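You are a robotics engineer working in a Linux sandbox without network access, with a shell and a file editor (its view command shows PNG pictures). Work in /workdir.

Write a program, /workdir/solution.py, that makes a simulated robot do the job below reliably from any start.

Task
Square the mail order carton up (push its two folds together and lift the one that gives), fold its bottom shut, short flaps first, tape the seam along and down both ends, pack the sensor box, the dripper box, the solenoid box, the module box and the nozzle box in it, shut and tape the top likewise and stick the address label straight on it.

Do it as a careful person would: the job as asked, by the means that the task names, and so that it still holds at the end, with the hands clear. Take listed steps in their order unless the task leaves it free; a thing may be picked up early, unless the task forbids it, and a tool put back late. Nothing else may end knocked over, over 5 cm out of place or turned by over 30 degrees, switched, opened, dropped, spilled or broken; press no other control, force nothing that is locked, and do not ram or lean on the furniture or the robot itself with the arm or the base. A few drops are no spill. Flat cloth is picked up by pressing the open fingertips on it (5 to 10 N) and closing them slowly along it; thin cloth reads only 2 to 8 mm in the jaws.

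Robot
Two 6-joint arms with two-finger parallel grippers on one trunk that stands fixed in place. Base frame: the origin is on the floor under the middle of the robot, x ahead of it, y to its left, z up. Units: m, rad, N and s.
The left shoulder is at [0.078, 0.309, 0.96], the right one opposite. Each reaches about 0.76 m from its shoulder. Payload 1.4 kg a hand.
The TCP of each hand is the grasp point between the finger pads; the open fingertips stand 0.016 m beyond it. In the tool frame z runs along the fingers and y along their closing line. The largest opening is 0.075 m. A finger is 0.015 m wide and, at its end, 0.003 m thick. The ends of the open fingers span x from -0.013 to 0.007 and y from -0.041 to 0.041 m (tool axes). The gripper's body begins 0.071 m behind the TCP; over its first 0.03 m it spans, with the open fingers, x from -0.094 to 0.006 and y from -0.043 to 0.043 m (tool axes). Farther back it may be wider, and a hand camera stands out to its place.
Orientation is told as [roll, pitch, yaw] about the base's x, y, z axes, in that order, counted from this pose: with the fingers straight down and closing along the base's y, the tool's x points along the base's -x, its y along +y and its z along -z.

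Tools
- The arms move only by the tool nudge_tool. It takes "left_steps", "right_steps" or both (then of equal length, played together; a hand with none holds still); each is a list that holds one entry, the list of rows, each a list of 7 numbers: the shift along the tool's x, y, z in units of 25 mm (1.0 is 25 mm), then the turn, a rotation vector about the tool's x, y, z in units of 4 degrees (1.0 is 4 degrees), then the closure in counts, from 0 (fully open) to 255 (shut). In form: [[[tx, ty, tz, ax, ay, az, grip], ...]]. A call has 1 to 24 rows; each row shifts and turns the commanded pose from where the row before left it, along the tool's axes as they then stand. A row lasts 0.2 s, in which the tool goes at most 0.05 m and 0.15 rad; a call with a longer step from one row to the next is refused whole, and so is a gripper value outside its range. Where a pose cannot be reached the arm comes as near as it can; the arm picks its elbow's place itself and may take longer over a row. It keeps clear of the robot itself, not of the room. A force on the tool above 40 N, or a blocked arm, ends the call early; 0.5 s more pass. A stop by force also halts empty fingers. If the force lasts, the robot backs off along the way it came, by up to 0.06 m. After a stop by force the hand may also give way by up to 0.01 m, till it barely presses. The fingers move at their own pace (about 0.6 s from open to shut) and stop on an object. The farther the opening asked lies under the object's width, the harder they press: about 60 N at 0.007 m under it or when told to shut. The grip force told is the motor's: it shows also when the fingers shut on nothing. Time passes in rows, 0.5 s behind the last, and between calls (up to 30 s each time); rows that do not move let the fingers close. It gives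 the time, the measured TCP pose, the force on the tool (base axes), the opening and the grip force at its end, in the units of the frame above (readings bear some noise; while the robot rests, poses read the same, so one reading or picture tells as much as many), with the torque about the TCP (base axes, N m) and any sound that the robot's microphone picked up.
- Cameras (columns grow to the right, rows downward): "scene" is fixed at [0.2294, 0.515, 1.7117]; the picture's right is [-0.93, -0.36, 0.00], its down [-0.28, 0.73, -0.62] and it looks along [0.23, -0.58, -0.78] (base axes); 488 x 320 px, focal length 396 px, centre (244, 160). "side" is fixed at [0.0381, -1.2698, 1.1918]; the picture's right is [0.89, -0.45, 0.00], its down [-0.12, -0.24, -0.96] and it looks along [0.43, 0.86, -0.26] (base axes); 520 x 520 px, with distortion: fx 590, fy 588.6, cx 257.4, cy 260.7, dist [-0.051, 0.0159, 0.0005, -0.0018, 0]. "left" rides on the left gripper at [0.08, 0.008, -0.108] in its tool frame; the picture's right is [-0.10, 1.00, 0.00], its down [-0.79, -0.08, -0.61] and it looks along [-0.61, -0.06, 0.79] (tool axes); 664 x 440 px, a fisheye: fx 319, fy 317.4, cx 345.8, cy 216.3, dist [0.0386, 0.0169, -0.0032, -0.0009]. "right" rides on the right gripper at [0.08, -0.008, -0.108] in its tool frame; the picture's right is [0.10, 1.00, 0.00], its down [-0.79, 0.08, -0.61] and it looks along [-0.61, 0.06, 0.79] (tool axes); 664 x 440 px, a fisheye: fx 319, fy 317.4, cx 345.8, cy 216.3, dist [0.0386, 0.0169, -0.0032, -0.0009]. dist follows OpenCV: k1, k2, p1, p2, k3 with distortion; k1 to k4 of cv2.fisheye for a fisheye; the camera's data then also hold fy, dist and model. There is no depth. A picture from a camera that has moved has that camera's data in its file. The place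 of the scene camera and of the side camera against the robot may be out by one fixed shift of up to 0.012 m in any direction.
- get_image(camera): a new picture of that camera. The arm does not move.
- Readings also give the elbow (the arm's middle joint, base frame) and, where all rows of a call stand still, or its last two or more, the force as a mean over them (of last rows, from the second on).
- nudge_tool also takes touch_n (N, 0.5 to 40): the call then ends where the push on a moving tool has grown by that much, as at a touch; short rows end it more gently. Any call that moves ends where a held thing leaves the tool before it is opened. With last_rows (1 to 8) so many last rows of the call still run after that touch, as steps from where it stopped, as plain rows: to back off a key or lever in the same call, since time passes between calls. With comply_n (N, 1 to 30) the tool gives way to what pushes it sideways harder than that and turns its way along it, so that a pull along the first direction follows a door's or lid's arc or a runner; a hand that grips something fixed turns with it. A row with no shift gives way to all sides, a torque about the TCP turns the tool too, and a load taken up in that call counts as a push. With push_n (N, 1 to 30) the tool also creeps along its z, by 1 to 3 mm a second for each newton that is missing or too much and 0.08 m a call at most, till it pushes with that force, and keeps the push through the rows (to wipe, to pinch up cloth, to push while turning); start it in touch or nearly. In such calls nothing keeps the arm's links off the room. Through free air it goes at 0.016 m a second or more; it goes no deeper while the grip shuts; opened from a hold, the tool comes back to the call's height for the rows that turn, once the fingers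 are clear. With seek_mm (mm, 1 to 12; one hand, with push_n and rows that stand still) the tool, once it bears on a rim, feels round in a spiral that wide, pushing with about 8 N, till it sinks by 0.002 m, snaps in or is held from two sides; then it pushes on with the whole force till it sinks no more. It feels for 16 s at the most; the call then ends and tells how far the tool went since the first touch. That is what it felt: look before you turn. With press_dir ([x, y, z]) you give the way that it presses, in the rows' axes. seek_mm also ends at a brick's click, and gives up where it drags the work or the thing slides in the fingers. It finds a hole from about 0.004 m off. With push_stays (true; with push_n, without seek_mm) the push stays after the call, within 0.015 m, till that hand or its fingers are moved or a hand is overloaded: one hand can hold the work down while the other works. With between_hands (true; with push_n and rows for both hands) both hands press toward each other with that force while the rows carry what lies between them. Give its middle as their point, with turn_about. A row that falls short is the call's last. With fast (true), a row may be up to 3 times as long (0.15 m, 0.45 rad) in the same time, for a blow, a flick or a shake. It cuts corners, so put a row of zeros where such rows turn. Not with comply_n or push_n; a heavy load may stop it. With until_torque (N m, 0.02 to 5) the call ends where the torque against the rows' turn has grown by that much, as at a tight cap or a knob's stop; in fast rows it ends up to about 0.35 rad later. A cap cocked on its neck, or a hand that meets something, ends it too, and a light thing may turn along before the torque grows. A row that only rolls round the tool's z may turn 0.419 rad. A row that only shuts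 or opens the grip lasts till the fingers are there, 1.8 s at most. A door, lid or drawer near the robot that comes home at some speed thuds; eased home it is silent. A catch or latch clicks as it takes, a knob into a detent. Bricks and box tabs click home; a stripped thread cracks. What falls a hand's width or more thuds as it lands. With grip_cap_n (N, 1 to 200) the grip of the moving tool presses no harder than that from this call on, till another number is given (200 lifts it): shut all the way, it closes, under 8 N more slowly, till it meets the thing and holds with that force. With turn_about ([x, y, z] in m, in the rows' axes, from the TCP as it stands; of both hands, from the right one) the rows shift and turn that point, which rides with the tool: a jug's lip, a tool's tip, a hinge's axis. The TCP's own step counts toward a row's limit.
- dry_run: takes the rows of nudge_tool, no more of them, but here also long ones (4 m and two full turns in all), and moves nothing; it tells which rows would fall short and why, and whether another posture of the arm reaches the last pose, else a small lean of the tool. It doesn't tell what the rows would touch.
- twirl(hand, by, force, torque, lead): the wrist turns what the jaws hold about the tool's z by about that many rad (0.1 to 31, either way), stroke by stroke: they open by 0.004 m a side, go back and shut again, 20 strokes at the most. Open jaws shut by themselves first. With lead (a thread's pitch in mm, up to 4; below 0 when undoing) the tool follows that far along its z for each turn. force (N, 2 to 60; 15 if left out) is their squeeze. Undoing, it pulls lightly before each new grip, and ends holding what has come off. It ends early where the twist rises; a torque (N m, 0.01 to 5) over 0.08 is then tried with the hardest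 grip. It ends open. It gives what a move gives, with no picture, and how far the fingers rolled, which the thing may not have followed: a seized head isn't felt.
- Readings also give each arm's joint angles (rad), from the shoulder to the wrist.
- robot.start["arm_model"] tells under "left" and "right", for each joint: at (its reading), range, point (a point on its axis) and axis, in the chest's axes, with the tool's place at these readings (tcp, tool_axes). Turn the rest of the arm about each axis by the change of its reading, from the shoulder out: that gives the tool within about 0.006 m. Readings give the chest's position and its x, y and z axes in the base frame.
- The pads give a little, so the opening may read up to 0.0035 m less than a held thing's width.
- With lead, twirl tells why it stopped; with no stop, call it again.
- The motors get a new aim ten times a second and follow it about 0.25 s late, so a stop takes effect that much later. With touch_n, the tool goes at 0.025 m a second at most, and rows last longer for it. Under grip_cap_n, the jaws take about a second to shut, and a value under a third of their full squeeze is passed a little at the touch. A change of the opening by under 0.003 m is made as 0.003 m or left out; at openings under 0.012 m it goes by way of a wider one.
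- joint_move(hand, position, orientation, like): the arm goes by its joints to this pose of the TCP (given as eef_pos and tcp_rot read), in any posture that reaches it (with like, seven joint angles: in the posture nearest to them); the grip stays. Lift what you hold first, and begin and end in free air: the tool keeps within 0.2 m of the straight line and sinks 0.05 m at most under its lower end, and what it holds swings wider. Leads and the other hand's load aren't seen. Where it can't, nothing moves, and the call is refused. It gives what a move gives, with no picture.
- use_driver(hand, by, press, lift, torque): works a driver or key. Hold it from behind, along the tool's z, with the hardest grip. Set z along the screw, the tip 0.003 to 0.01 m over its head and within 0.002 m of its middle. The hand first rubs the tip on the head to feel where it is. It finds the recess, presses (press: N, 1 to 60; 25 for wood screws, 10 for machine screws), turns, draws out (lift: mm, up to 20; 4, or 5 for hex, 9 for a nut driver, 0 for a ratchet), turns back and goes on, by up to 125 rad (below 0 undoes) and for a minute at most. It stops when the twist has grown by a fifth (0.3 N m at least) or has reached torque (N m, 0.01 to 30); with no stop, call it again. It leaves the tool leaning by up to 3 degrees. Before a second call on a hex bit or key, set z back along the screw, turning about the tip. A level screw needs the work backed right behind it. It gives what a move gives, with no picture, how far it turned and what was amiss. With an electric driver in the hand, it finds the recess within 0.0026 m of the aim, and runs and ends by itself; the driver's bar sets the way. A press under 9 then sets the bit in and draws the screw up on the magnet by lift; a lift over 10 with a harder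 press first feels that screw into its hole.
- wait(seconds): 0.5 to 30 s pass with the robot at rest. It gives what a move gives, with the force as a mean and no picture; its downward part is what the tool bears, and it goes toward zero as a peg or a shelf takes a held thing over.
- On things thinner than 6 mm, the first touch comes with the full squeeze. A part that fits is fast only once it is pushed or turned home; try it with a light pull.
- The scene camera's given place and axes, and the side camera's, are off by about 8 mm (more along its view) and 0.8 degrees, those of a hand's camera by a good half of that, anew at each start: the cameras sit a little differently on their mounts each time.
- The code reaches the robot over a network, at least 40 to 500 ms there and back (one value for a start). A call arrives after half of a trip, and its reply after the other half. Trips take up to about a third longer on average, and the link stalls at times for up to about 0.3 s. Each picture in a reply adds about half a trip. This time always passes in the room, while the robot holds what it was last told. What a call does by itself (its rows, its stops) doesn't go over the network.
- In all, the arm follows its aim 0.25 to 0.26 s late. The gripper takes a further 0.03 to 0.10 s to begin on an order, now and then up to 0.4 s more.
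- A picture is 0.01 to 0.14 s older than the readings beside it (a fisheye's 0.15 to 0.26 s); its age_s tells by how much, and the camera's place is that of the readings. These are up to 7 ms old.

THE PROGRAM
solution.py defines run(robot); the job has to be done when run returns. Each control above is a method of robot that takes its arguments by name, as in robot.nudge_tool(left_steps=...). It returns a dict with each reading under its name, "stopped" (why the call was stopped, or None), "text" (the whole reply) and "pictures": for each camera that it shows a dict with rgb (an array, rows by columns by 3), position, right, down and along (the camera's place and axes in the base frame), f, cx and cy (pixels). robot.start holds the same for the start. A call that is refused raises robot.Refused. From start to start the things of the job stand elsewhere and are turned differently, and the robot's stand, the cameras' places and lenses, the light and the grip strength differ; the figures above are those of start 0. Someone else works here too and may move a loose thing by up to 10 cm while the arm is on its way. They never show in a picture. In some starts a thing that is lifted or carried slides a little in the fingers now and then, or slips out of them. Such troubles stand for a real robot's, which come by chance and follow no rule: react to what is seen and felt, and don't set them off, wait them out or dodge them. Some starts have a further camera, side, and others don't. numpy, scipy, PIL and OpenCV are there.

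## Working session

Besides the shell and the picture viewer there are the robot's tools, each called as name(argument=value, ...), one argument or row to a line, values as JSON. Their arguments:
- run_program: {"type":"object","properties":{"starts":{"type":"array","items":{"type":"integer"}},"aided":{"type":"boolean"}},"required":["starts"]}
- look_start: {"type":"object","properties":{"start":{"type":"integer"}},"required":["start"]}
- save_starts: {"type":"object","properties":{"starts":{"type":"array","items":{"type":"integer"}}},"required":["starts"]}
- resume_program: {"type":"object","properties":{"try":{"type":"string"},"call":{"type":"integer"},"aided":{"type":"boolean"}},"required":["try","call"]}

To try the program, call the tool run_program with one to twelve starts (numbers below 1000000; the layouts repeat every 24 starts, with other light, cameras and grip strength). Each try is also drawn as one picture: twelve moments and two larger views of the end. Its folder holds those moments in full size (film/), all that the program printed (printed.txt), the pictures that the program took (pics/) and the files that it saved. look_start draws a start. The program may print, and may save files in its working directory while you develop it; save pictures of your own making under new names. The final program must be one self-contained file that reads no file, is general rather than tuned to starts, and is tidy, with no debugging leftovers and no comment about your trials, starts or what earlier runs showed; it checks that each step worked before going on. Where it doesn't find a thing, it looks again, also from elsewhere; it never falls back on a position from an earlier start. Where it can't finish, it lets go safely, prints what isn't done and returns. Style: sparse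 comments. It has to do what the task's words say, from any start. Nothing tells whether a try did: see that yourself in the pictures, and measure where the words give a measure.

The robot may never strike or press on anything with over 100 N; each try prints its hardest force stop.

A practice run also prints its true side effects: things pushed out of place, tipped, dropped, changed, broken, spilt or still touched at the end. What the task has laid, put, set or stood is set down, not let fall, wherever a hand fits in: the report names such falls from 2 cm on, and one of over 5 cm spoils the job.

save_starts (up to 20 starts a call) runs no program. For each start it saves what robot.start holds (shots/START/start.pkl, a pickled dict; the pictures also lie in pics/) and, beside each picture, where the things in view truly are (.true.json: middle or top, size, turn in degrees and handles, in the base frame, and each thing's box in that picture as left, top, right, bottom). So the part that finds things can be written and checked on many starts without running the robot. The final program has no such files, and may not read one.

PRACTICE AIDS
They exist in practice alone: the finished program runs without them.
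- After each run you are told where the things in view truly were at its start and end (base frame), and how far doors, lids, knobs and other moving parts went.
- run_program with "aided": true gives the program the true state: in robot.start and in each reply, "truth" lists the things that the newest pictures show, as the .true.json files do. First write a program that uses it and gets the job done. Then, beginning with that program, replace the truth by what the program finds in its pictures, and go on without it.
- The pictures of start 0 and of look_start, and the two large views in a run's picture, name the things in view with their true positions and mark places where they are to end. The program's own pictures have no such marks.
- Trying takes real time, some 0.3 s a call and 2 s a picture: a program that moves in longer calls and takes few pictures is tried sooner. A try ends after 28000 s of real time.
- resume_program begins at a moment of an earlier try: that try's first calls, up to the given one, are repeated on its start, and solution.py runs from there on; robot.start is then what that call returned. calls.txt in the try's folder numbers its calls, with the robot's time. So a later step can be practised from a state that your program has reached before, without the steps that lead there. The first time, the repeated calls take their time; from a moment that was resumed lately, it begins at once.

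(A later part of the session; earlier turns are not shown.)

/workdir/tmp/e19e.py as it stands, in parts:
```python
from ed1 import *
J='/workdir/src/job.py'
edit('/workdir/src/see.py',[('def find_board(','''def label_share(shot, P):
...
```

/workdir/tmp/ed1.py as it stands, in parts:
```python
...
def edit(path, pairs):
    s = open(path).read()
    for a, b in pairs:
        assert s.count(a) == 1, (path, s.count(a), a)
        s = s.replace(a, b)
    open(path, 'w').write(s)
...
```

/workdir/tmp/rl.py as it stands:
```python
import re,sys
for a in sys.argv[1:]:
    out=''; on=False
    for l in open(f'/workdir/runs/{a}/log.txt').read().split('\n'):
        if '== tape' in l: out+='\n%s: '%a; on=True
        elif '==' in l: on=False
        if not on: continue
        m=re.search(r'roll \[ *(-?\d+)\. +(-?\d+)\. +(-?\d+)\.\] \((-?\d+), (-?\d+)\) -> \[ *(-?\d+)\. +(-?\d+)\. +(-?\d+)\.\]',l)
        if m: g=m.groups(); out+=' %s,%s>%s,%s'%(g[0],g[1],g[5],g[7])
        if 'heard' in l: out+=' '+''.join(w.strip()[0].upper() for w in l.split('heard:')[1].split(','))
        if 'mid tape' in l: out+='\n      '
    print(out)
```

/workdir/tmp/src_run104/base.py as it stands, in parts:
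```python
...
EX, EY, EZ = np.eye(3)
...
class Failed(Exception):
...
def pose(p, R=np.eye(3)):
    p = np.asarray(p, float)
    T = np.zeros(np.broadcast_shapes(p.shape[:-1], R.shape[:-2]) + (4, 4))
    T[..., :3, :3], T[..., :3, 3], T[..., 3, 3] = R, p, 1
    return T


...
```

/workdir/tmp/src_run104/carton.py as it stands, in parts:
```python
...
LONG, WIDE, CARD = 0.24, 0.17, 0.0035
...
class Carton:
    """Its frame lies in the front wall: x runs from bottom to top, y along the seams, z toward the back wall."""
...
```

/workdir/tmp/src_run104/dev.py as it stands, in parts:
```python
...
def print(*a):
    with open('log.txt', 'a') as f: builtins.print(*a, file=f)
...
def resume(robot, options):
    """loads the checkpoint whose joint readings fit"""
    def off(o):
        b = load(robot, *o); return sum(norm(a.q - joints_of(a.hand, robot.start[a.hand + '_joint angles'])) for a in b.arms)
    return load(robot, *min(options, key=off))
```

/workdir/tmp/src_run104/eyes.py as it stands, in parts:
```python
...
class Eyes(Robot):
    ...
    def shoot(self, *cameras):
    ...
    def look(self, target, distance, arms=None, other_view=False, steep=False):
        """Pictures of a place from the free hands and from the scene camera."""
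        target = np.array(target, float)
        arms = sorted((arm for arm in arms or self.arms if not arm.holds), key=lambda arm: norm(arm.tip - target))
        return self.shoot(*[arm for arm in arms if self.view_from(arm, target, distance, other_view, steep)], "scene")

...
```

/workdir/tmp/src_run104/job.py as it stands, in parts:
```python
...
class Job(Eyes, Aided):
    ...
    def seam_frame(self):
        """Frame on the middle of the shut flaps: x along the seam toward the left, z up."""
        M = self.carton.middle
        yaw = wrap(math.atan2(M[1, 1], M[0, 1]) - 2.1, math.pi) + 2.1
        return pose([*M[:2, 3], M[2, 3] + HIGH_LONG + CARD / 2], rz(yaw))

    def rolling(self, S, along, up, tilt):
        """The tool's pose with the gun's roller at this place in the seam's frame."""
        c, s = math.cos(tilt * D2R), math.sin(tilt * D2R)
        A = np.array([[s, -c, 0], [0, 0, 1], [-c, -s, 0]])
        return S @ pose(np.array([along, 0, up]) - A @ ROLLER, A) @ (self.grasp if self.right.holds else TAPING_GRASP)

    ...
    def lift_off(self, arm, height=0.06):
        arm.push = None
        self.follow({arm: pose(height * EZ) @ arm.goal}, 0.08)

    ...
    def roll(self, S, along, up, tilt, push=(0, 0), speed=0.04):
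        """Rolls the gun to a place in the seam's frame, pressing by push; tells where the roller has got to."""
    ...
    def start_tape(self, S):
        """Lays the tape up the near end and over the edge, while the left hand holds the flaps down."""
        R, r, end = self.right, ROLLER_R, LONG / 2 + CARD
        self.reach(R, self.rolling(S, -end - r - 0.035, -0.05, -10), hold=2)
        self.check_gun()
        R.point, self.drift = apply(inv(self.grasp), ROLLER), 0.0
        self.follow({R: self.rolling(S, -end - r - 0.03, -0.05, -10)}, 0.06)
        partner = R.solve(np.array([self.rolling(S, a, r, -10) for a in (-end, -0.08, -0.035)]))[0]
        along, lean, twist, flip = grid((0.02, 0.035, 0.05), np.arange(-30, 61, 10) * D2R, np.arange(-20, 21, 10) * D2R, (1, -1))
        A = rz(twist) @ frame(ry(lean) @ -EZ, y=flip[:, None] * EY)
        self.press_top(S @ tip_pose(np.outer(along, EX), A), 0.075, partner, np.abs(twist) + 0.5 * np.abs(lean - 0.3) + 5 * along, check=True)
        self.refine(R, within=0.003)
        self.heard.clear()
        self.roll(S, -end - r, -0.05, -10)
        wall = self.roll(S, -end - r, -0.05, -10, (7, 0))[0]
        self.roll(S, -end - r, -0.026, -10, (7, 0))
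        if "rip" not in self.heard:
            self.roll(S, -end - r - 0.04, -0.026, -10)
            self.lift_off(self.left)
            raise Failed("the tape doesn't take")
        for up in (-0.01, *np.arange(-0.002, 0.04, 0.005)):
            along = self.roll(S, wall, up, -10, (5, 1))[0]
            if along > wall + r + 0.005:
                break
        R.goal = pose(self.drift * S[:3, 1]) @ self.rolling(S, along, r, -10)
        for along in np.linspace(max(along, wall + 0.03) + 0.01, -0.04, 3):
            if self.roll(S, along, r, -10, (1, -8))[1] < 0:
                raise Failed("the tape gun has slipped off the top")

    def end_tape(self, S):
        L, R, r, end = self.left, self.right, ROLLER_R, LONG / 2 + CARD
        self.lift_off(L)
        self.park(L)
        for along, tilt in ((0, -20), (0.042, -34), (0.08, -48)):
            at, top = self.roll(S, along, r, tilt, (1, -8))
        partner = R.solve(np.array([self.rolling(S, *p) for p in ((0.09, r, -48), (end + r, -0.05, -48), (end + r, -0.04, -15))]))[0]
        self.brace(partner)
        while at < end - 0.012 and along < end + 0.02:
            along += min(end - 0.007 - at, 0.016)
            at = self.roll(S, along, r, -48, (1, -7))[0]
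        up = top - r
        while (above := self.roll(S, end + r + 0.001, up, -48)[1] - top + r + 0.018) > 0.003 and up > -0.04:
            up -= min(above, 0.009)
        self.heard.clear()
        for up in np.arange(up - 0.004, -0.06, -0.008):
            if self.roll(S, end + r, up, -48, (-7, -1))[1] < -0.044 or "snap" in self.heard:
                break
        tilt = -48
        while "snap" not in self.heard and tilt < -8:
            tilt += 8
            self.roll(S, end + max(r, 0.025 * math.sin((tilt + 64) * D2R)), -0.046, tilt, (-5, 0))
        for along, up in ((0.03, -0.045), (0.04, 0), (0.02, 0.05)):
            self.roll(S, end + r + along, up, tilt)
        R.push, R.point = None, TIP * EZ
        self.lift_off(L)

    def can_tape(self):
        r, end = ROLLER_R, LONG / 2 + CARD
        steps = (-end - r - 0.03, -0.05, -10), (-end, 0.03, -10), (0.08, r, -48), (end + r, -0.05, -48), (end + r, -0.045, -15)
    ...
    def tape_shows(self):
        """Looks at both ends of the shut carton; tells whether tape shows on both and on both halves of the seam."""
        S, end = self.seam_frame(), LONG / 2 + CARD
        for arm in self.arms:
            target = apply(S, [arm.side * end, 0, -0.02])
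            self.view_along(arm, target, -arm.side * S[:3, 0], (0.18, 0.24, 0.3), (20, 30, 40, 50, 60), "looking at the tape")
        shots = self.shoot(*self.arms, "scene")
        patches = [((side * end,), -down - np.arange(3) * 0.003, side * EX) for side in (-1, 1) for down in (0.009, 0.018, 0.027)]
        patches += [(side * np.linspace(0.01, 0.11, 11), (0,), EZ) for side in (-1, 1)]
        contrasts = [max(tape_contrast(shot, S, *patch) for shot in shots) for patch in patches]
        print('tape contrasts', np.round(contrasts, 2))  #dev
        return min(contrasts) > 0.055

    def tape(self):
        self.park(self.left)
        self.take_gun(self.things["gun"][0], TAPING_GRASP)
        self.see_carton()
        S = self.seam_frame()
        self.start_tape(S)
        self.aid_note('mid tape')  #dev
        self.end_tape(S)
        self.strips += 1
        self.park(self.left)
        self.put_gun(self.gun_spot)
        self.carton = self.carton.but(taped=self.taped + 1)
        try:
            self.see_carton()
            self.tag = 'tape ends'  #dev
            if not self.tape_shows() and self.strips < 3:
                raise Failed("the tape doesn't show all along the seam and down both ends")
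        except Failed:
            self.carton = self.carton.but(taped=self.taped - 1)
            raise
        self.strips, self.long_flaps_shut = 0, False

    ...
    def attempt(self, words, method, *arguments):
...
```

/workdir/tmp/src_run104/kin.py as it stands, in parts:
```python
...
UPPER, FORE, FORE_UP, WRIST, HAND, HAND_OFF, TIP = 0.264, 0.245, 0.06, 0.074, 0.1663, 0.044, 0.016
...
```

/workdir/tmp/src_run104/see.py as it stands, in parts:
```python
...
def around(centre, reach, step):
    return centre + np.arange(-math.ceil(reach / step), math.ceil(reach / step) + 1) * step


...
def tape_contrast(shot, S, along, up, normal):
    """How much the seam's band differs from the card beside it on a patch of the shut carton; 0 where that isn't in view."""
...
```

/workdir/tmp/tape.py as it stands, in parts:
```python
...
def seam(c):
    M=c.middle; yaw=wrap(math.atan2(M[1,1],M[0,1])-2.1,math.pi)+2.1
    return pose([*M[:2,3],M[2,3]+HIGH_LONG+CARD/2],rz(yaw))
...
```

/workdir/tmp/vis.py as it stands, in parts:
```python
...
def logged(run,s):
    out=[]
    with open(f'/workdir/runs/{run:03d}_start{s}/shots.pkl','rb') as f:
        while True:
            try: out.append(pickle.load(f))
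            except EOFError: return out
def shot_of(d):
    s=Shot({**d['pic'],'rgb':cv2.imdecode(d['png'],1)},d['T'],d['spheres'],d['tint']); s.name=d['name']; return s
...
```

```bash
cd /workdir/tmp && python3 - <<'E'
from ed1 import *
edit('/workdir/src/job.py',[
("""        wall = self.roll(S, -end - r, -0.05, -10, (7, 0))[0]
        self.roll(S, -end - r, -0.026, -10, (7, 0))
""","""        self.roll(S, -end - r, -0.05, -10, (7, 0))
        wall, high = self.roll(S, -end - r, -0.026, -10, (7, 0))
"""),
("""        for up in (-0.01, *np.arange(-0.002, 0.04, 0.005)):
            along = self.roll(S, wall, up, -10, (5, 1))[0]
            if along > wall + r + 0.005:
                break
        R.goal = pose(self.drift * S[:3, 1]) @ self.rolling(S, along, r, -10)
        for along in np.linspace(max(along, wall + 0.03) + 0.01, -0.04, 3):
            if self.roll(S, along, r, -10, (1, -8))[1] < 0:
                raise Failed("the tape gun has slipped off the top")
""","""        self.heard.clear()
        up = -0.026 + max(-0.011 - high, 0)
        self.roll(S, wall, up, -10, (6.5, 0))
        self.roll(S, wall, up + 0.004, -10)
        self.roll(S, wall, r, -10)
        along = wall + r + 0.006
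        while (short := wall + r + 0.004 - self.roll(S, along, r, -10)[0]) > 0 and along < wall + 0.04:
            along += min(short + 0.003, 0.008)
        for along in (along, along + 0.015, -0.04):
            if self.roll(S, along, r, -10, (0, -8))[1] < -0.003:
                raise Failed("the tape gun has slipped off the top")
"""),
("""    def end_tape(self, S):
""","""    def end_tape(self, S):
        \"\"\"Lays the tape on along the seam and down the far end, and cuts it; tells whether it has stayed whole till then.\"\"\"
"""),
("""        self.heard.clear()
        for up in np.arange(up - 0.004, -0.06, -0.008):
            if self.roll(S, end + r, up, -48, (-7, -1))[1] < -0.044 or "snap" in self.heard:
""","""        self.roll(S, end + r, up - 0.002, -48, (-7, 0))
        whole = "snap" not in self.heard
        self.heard.clear()
        for up in np.arange(up - 0.01, -0.06, -0.008):
            if self.roll(S, end + r, up, -48, (-7, -1))[1] < -0.044 or "snap" in self.heard:
"""),
("""        R.push, R.point = None, TIP * EZ
        self.lift_off(L)

    def can_tape""","""        R.push, R.point = None, TIP * EZ
        self.lift_off(L)
        return whole

    def can_tape"""),
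("        self.end_tape(S)\n","        whole = self.end_tape(S)\n"),
("if not self.tape_shows() and self.strips < 3:","if not (self.tape_shows() and whole) and self.strips < 3:"),
("tells whether tape shows on both and on both halves of the seam.","tells whether tape shows on both and all along the seam."),
("""        S, end = self.seam_frame(), LONG / 2 + CARD
        for arm in self.arms:
            target""","""        S, end = self.seam_frame(), LONG / 2 + CARD
        shots = self.look(S[:3, 3], 0.32)
        self.tag = 'tape ends'  #dev
        for arm in self.arms:
            target"""),
("""        shots = self.shoot(*self.arms, "scene")
        patches = [(""","""        shots += self.shoot(*self.arms, "scene")
        patches = [("""),
("patches += [(side * np.linspace(0.01, 0.11, 11), (0,), EZ) for side in (-1, 1)]","patches += [(around(along, 0.006, 0.003), (0,), EZ) for along in np.linspace(-0.108, 0.108, 10)]"),
("            self.tag = 'tape ends'  #dev\n            if not","            self.tag = 'tape top'  #dev\n            if not"),
])
E
cd ..; ./mk.sh exp24.py; cat > tmp/tc.py <<'E'
import sys,re,glob; sys.path.insert(0,'/workdir/tmp')
from tape import *
from builtins import print
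for d in sorted(glob.glob('runs/104_*')):
    s=int(d.split('start')[1]); L=logged(104,s); K=[i for i,x in enumerate(L) if x['tag']=='tape ends'][::3]
    for k in K:
        shots=[shot_of(x) for x in L[k-3:k+3]]; S=seam(Carton(*L[k]['carton']))
        c=[max(tape_contrast(sh,S,around(a,0.006,0.003),(0,),EZ) for sh in shots) for a in np.linspace(-0.108,0.108,10)]
        if min(c)<0.25: print(s,L[k]['n'],np.round(c,2))
E
python3 tmp/tc.py
```

```text
137 832 [0.13 0.04 0.44 0.61 0.58 0.51 0.54 0.56 0.57 0.58]
```

```bash
cd /workdir/tmp && python3 - <<'E'
from ed1 import *
edit('/workdir/src/job.py',[("return min(contrasts) > 0.055","return min(contrasts[:6]) > 0.055 and min(contrasts[6:]) > 0.15")])
E
cd ..; grep "== tape the" runs/104_start137/log.txt; N=$(grep "== tape the bottom" runs/104_start137/log.txt | sed 's/\[\([0-9]*\).*/\1/'); cat > exp43.py <<E

def run(robot):
    b = resume(robot, [(104, 137, '$N')])
    b.attempt('tape the bottom', b.tape)
E
./mk.sh exp43.py
```

```text
[398 703s] == tape the bottom
[752 1388s] == tape the top
```

resume_program(
  try="104_start137",
  call=398,
)

```text
start 137: the program ran to its end; ended at 874 s after 90 calls; force stops 0; side effects: none; picture: runs/105_start137/film.png
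truly, at the start (base frame, m): mail order carton middle [0.48, -0.195, 0.742], turned -90.0 degrees; sensor box middle [0.565, 0.118, 0.76], turned -178.0 degrees; mail order carton inside top [0.435, -0.195, 0.828], turned -90.0 degrees; dripper box middle [0.408, 0.2, 0.757], turned -5.0 degrees; solenoid box middle [0.455, 0.027, 0.76], turned 90.0 degrees; module box middle [0.361, 0.03, 0.756], turned -30.0 degrees; nozzle box middle [0.344, 0.11, 0.755], turned 38.0 degrees; address label middle [0.655, 0.045, 0.815], turned -90.0 degrees; mail order carton front bottom flap middle [0.386, -0.195, 0.742], turned to 0.0 degrees (shut 90.0, open 0.0); mail order carton left bottom flap middle [0.39, -0.16, 0.749], turned to 0.0 degrees (shut 90.0, open 0.0); mail order carton back bottom flap middle [0.386, -0.365, 0.752], turned to 0.0 degrees (shut 90.0, open 0.0); mail order carton left wall middle [0.48, -0.16, 0.749], turned to 2.0 degrees (shut 90.0, open 0.0); mail order carton right bottom flap middle [0.39, -0.4, 0.745], turned to -0.0 degrees (shut 90.0, open 0.0); mail order carton back wall middle [0.48, -0.365, 0.752], turned to 178.0 degrees (shut 90.0, open 0.0); mail order carton right wall middle [0.48, -0.4, 0.745], turned to 2.0 degrees (shut 90.0, open 0.0); mail order carton left top flap middle [0.57, -0.16, 0.749], turned to 0.0 degrees (shut 90.0, open 0.0)
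truly, at the end (base frame, m): mail order carton middle [0.411, -0.213, 0.876], turned -35.0 degrees; sensor box middle [0.351, 0.35, 0.76], turned -141.0 degrees; mail order carton inside top [0.461, -0.142, 0.921], turned -35.0 degrees; dripper box middle [0.408, 0.2, 0.757], turned -5.0 degrees; solenoid box middle [0.544, 0.171, 0.76], turned -166.0 degrees; module box middle [0.547, 0.278, 0.756], turned 26.0 degrees; nozzle box middle [0.477, 0.353, 0.755], turned 8.0 degrees; address label middle [0.655, 0.045, 0.815], turned -90.0 degrees; mail order carton left bottom flap middle [0.397, -0.097, 0.921], turned to 92.4 degrees (shut 90.0, open 0.0); mail order carton left wall middle [0.363, -0.072, 0.876], turned to 89.1 degrees (shut 90.0, open 0.0); mail order carton right bottom flap middle [0.526, -0.188, 0.922], turned to 91.5 degrees (shut 90.0, open 0.0); mail order carton right wall middle [0.561, -0.213, 0.876], turned to 89.1 degrees (shut 90.0, open 0.0); mail order carton front bottom flap middle [0.436, -0.177, 0.927], turned to 90.3 degrees (shut 90.0, open 0.0); mail order carton back bottom flap middle [0.488, -0.108, 0.927], turned to 90.4 degrees (shut 90.0, open 0.0); mail order carton left top flap middle [0.363, -0.072, 0.787], turned to 0.0 degrees (shut 90.0, open 0.0); mail order carton back wall middle [0.513, -0.073, 0.876], turned to 90.9 degrees (shut 90.0, open 0.0)
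truly, parts that move: mail order carton front bottom flap turns from 90 (shut) to 0 (open) degrees: 0 at the start, -1.6 to 90.4 on the way, 90.3 at the end; mail order carton left bottom flap turns from 90 (shut) to 0 (open) degrees: 0 at the start, 0 to 153.9 on the way, 92.4 at the end; mail order carton back bottom flap turns from 90 (shut) to 0 (open) degrees: 0 at the start, -2.4 to 90.4 on the way, 90.4 at the end; mail order carton left wall turns from 90 (shut) to 0 (open) degrees: 2 at the start, 2 to 92.4 on the way, 89.1 at the end; mail order carton right bottom flap turns from 90 (shut) to 0 (open) degrees: -0 at the start, -0 to 143.9 on the way, 91.5 at the end; mail order carton back wall turns from 90 (shut) to 0 (open) degrees: 178 at the start, 45 to 178 on the way, 90.9 at the end; mail order carton right wall turns from 90 (shut) to 0 (open) degrees: 2 at the start, 2 to 135 on the way, 89.1 at the end; mail order carton left top flap turns from 90 (shut) to 0 (open) degrees: 0 at the start, 0 to 0 on the way, 0 at the end
```

```bash
cd /workdir && grep -v TEXT runs/105_start137/log.txt | cut -c1-150
```

```text
[398 0s] == tape the bottom
  [405] gun 0.98 [ 0.419 -0.704]
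gun gap 0.0218
  [413] see 0.90 up0 0.450 -0.147 yaw -36 sh 89 fl [54 90 53 93] [0 0 0 0]
  [417] gun check [6.9 0.5 6.6] 0.4 true None share 0.78
hold 1.0 0.034 [-0.906  0.571 -0.142 -1.335 -0.208 -0.251]
  [422] confirm 0.73 up0 0.451 -0.146 yaw -36 sh 90 fl [51 89 53 92] [0 0 0 0]
      roll [-134.  -50.  -10.] (0, 0) -> [-135.   -2.  -51.] [0.  0.5 0. ]
      [428] heard: rip
      roll [-134.  -50.  -10.] (7, 0) -> [-131.    0.  -52.] [6.5 0.  0. ]
      [429] heard: rip
      roll [-134.  -26.  -10.] (7, 0) -> [-131.    1.  -30.] [6.5 0.  0. ]
      [430] heard: rip
      roll [-131.   -7.  -10.] (6.5, 0) -> [-119.   -5.    4.] [ 5.  0. -1.]
      [431] heard: rip
      roll [-131.   -3.  -10.] (0, 0) -> [-132.    2.   -2.] [ 0.  -0.5 -0.5]
      roll [-131.   11.  -10.] (0, 0) -> [-134.    0.   14.] [0. 0. 0.]
      roll [-114.   11.  -10.] (0, 0) -> [-116.    0.   14.] [0.  0.5 0. ]
      roll [-111.   11.  -10.] (0, 0) -> [-113.    0.   11.] [0.  0.5 0. ]
      [435] heard: snap, rip
      roll [-111.   11.  -10.] (0, -8) -> [-108.    4.    5.] [ 0.  -0.5 -8. ]
      [436] heard: rip
      roll [-96.  11. -10.] (0, -8) -> [-94.   4.   4.] [ 0.   0.  -7.5]
      [437] heard: rip
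      roll [-40.  11. -10.] (0, -8) -> [-39.   2.   4.] [ 0.  0. -7.]
      [440] heard: rip, rip
      roll [  0.  11. -20.] (1, -8) -> [21.  1.  3.] [-0.5 -0.5 -8.5]
      [441] heard: rip, rip
      roll [ 42.  11. -34.] (1, -8) -> [58. -1.  2.] [-1.  -2.  -9.5]
      [442] heard: rip, rip
      roll [ 80.  11. -48.] (1, -8) -> [88. -6.  1.] [ 0.  0. -8.]
hold 0.99 0.033 [-0.571  0.715 -0.115 -1.751  0.749  0.275]
      [448] heard: rip
      roll [ 96.  11. -48.] (1, -7) -> [103.  -4.   1.] [ 1.   1.  -6.5]
      roll [110.  11. -48.] (1, -7) -> [114.  -0.   3.] [ 1.5  1.5 -5.5]
      roll [136. -10. -48.] (0, 0) -> [138.  -0. -14.] [0.  0.5 0.5]
      roll [136. -19. -48.] (0, 0) -> [138.   1. -24.] [0.  0.5 0.5]
      roll [136. -23. -48.] (0, 0) -> [137.  -0. -20.] [-0.5  0.  -0.5]
      roll [136. -31. -48.] (0, 0) -> [136.   2. -37.] [0.5 0.5 1. ]
      [454] heard: rip
      roll [134. -33. -48.] (-7, 0) -> [129.   3. -30.] [-6.5  0.   0. ]
      [455] heard: rip
      roll [134. -41. -48.] (-7, -1) -> [130.   5. -49.] [-6.   0.5  0. ]
      [456] heard: rip, snap
      roll [134. -46. -40.] (-5, 0) -> [128.  -3. -37.] [-6.  -2.5 -2.5]
      roll [164. -45. -40.] (0, 0) -> [168.  -4. -49.] [-0.5  0.   0. ]
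      roll [175.   0. -40.] (0, 0) -> [178.  -5.   5.] [-1.  -0.5 -1. ]
      roll [154.  50. -40.] (0, 0) -> [157.  -0.  53.] [0.  0.5 0. ]
  [472] gun 0.97 [ 0.413 -0.702]
  [478] see 0.92 up0 0.450 -0.145 yaw -36 sh 89 fl [90 90 90 90] [0 0 0 0]
tape contrasts [0.17 0.16 0.15 0.63 0.59 0.6  0.59 0.59 0.54 0.58 0.6  0.55 0.56 0.56 0.54 0.48]
Couldn't tape the bottom: the tape doesn't show all along the seam and down both ends
```

```bash
cd /workdir/tmp && python3 - <<'E'
from ed1 import *
edit('/workdir/src/job.py',[("up = -0.026 + max(-0.011 - high, 0)","up = -0.026 + 0.6 * max(-0.015 - high, 0)")])
E
cd ..; ./mk.sh exp43.py
```

```text
(no output)
```

resume_program(
  try="104_start137",
  call=398,
)

```text
start 137: the program ran to its end; ended at 873 s after 87 calls; force stops 0; side effects: none; picture: runs/106_start137/film.png
truly, at the start (base frame, m): mail order carton middle [0.48, -0.195, 0.742], turned -90.0 degrees; sensor box middle [0.565, 0.118, 0.76], turned -178.0 degrees; mail order carton inside top [0.435, -0.195, 0.828], turned -90.0 degrees; dripper box middle [0.408, 0.2, 0.757], turned -5.0 degrees; solenoid box middle [0.455, 0.027, 0.76], turned 90.0 degrees; module box middle [0.361, 0.03, 0.756], turned -30.0 degrees; nozzle box middle [0.344, 0.11, 0.755], turned 38.0 degrees; address label middle [0.655, 0.045, 0.815], turned -90.0 degrees; mail order carton front bottom flap middle [0.386, -0.195, 0.742], turned to 0.0 degrees (shut 90.0, open 0.0); mail order carton left bottom flap middle [0.39, -0.16, 0.749], turned to 0.0 degrees (shut 90.0, open 0.0); mail order carton back bottom flap middle [0.386, -0.365, 0.752], turned to 0.0 degrees (shut 90.0, open 0.0); mail order carton left wall middle [0.48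, -0.16, 0.749], turned to 2.0 degrees (shut 90.0, open 0.0); mail order carton right bottom flap middle [0.39, -0.4, 0.745], turned to -0.0 degrees (shut 90.0, open 0.0); mail order carton back wall middle [0.48, -0.365, 0.752], turned to 178.0 degrees (shut 90.0, open 0.0); mail order carton right wall middle [0.48, -0.4, 0.745], turned to 2.0 degrees (shut 90.0, open 0.0); mail order carton left top flap middle [0.57, -0.16, 0.749], turned to 0.0 degrees (shut 90.0, open 0.0)
truly, at the end (base frame, m): mail order carton middle [0.411, -0.213, 0.876], turned -35.0 degrees; sensor box middle [0.351, 0.35, 0.76], turned -141.0 degrees; mail order carton inside top [0.461, -0.142, 0.921], turned -35.0 degrees; dripper box middle [0.408, 0.2, 0.757], turned -5.0 degrees; solenoid box middle [0.544, 0.171, 0.76], turned -166.0 degrees; module box middle [0.547, 0.278, 0.756], turned 26.0 degrees; nozzle box middle [0.477, 0.353, 0.755], turned 8.0 degrees; address label middle [0.655, 0.045, 0.815], turned -90.0 degrees; mail order carton left bottom flap middle [0.398, -0.098, 0.921], turned to 92.3 degrees (shut 90.0, open 0.0); mail order carton left wall middle [0.363, -0.072, 0.876], turned to 88.9 degrees (shut 90.0, open 0.0); mail order carton right bottom flap middle [0.527, -0.188, 0.922], turned to 91.7 degrees (shut 90.0, open 0.0); mail order carton right wall middle [0.562, -0.213, 0.876], turned to 88.9 degrees (shut 90.0, open 0.0); mail order carton front bottom flap middle [0.436, -0.178, 0.927], turned to 90.3 degrees (shut 90.0, open 0.0); mail order carton back bottom flap middle [0.489, -0.108, 0.927], turned to 90.4 degrees (shut 90.0, open 0.0); mail order carton left top flap middle [0.363, -0.072, 0.787], turned to 0.0 degrees (shut 90.0, open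 0.0); mail order carton back wall middle [0.514, -0.073, 0.876], turned to 91.1 degrees (shut 90.0, open 0.0)
truly, parts that move: mail order carton front bottom flap turns from 90 (shut) to 0 (open) degrees: 0 at the start, 0 to 90.4 on the way, 90.3 at the end; mail order carton left bottom flap turns from 90 (shut) to 0 (open) degrees: 0 at the start, 0 to 92.4 on the way, 92.3 at the end; mail order carton back bottom flap turns from 90 (shut) to 0 (open) degrees: 0 at the start, 0 to 90.4 on the way, 90.4 at the end; mail order carton left wall turns from 90 (shut) to 0 (open) degrees: 2 at the start, 2 to 88.9 on the way, 88.9 at the end; mail order carton right bottom flap turns from 90 (shut) to 0 (open) degrees: -0 at the start, -0 to 91.7 on the way, 91.7 at the end; mail order carton back wall turns from 90 (shut) to 0 (open) degrees: 178 at the start, 91.1 to 178 on the way, 91.1 at the end; mail order carton right wall turns from 90 (shut) to 0 (open) degrees: 2 at the start, 2 to 88.9 on the way, 88.9 at the end; mail order carton left top flap turns from 90 (shut) to 0 (open) degrees: 0 at the start, 0 to 0 on the way, 0 at the end
```

```bash
cd /workdir && sed -i 's/(-?\\d+), (-?\\d+)\\) ->/(-?[\\d.]+), (-?[\\d.]+)\\) ->/' tmp/rl.py; python3 tmp/rl.py 106_start137; tail -2 runs/106_start137/log.txt
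```

```text
106_start137:  -134,-50>-136,-47 R -134,-50>-130,-50 R -134,-26>-129,-29 R -129,-18>-128,-19 -129,-14>-131,-15 -129,11>-130,8 -112,11>-113,17 R -112,11>-103,4 -97,11>-94,6 RR -40,11>-37,6 RR 0,11>23,4 RR 42,11>59,4 RR 80,11>89,2 R 96,11>106,4 106,11>111,3 111,11>119,5 136,-9>139,-14 136,-18>139,-14 136,-27>138,-34 R 134,-29>132,-24 134,-37>131,-46 RS 134,-46>131,-36 164,-45>166,-53 175,0>176,-9 154,50>160,53
  [475] see 0.94 up0 0.450 -0.145 yaw -35 sh 89 fl [90 90 90 90] [0 0 0 0]
tape contrasts [0.22 0.21 0.19 0.62 0.61 0.6  0.6  0.56 0.57 0.56 0.57 0.56 0.55 0.57 0.54 0.49]
```

```bash
cd /workdir && ls && wc -l src/*.py && cat fin.py && cat mk.sh
```

```text
bench.py
bench.sh
exp1.py
exp10.py
exp11.py
exp12.py
exp13.py
exp14.py
exp15.py
exp16.py
exp17.py
exp18.py
exp19.py
exp2.py
exp20.py
exp21.py
exp22.py
exp23.py
exp24.py
exp25.py
exp26.py
exp27.py
exp28.py
exp29.py
exp3.py
exp30.py
exp31.py
exp32.py
exp33.py
exp34.py
exp35.py
exp36.py
exp37.py
exp38.py
exp39.py
exp4.py
exp40.py
exp41.py
exp42.py
exp43.py
exp5.py
exp6.py
exp7.py
exp8.py
exp9.py
fin.py
fk.sh
last.sh
lg.sh
log.txt
mk.sh
mont.py
op.sh
ov.sh
pics
runs
shots
solution.py
src
start0
tmp
    78 src/aid.py
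   412 src/arm.py
    93 src/base.py
    52 src/cam.py
    91 src/carton.py
    96 src/dev.py
   312 src/eyes.py
  1212 src/job.py
    68 src/kin.py
   387 src/see.py
  2801 total
import re
text = ''.join(open('/workdir/src/%s.py' % n).read() for n in 'base kin cam carton see arm eyes job'.split())
text = ''.join(l for l in text.splitlines(True) if not l.rstrip().endswith('#dev'))
text = text.replace('class Job(Eyes, Aided)', 'class Job(Eyes)')
head = '"""Squares up a mail order carton, tapes its bottom, packs five boxes, tapes its top and labels it."""\n'
open('/workdir/solution.py', 'w').write(head + text + '\n\ndef run(robot):\n    Job(robot).work()\n')
#!/bin/bash
cd /workdir; cat src/base.py src/kin.py src/cam.py src/carton.py src/see.py src/arm.py src/eyes.py src/aid.py src/job.py src/dev.py $1 > solution.py; python3 -c "import solution"
```

```bash
cd /workdir && diff -r tmp/src_run104 src | head -200
```

```text
diff -r tmp/src_run104/job.py src/job.py
653,654c653,654
<         wall = self.roll(S, -end - r, -0.05, -10, (7, 0))[0]
<         self.roll(S, -end - r, -0.026, -10, (7, 0))
---
>         self.roll(S, -end - r, -0.05, -10, (7, 0))
>         wall, high = self.roll(S, -end - r, -0.026, -10, (7, 0))
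659,665c659,668
<         for up in (-0.01, *np.arange(-0.002, 0.04, 0.005)):
<             along = self.roll(S, wall, up, -10, (5, 1))[0]
<             if along > wall + r + 0.005:
<                 break
<         R.goal = pose(self.drift * S[:3, 1]) @ self.rolling(S, along, r, -10)
<         for along in np.linspace(max(along, wall + 0.03) + 0.01, -0.04, 3):
<             if self.roll(S, along, r, -10, (1, -8))[1] < 0:
---
>         self.heard.clear()
>         up = -0.026 + 0.6 * max(-0.015 - high, 0)
>         self.roll(S, wall, up, -10, (6.5, 0))
>         self.roll(S, wall, up + 0.004, -10)
>         self.roll(S, wall, r, -10)
>         along = wall + r + 0.006
>         while (short := wall + r + 0.004 - self.roll(S, along, r, -10)[0]) > 0 and along < wall + 0.04:
>             along += min(short + 0.003, 0.008)
>         for along in (along, along + 0.015, -0.04):
>             if self.roll(S, along, r, -10, (0, -8))[1] < -0.003:
668a672
>         """Lays the tape on along the seam and down the far end, and cuts it; tells whether it has stayed whole till then."""
681a686,687
>         self.roll(S, end + r, up - 0.002, -48, (-7, 0))
>         whole = "snap" not in self.heard
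683c689
<         for up in np.arange(up - 0.004, -0.06, -0.008):
---
>         for up in np.arange(up - 0.01, -0.06, -0.008):
693a700
>         return whole
701c708
<         """Looks at both ends of the shut carton; tells whether tape shows on both and on both halves of the seam."""
---
>         """Looks at both ends of the shut carton; tells whether tape shows on both and all along the seam."""
702a710,711
>         shots = self.look(S[:3, 3], 0.32)
>         self.tag = 'tape ends'  #dev
706c715
<         shots = self.shoot(*self.arms, "scene")
---
>         shots += self.shoot(*self.arms, "scene")
708c717
<         patches += [(side * np.linspace(0.01, 0.11, 11), (0,), EZ) for side in (-1, 1)]
---
>         patches += [(around(along, 0.006, 0.003), (0,), EZ) for along in np.linspace(-0.108, 0.108, 10)]
711c720
<         return min(contrasts) > 0.055
---
>         return min(contrasts[:6]) > 0.055 and min(contrasts[6:]) > 0.15
720c729
<         self.end_tape(S)
---
>         whole = self.end_tape(S)
727,728c736,737
<             self.tag = 'tape ends'  #dev
<             if not self.tape_shows() and self.strips < 3:
---
>             self.tag = 'tape top'  #dev
>             if not (self.tape_shows() and whole) and self.strips < 3:
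```

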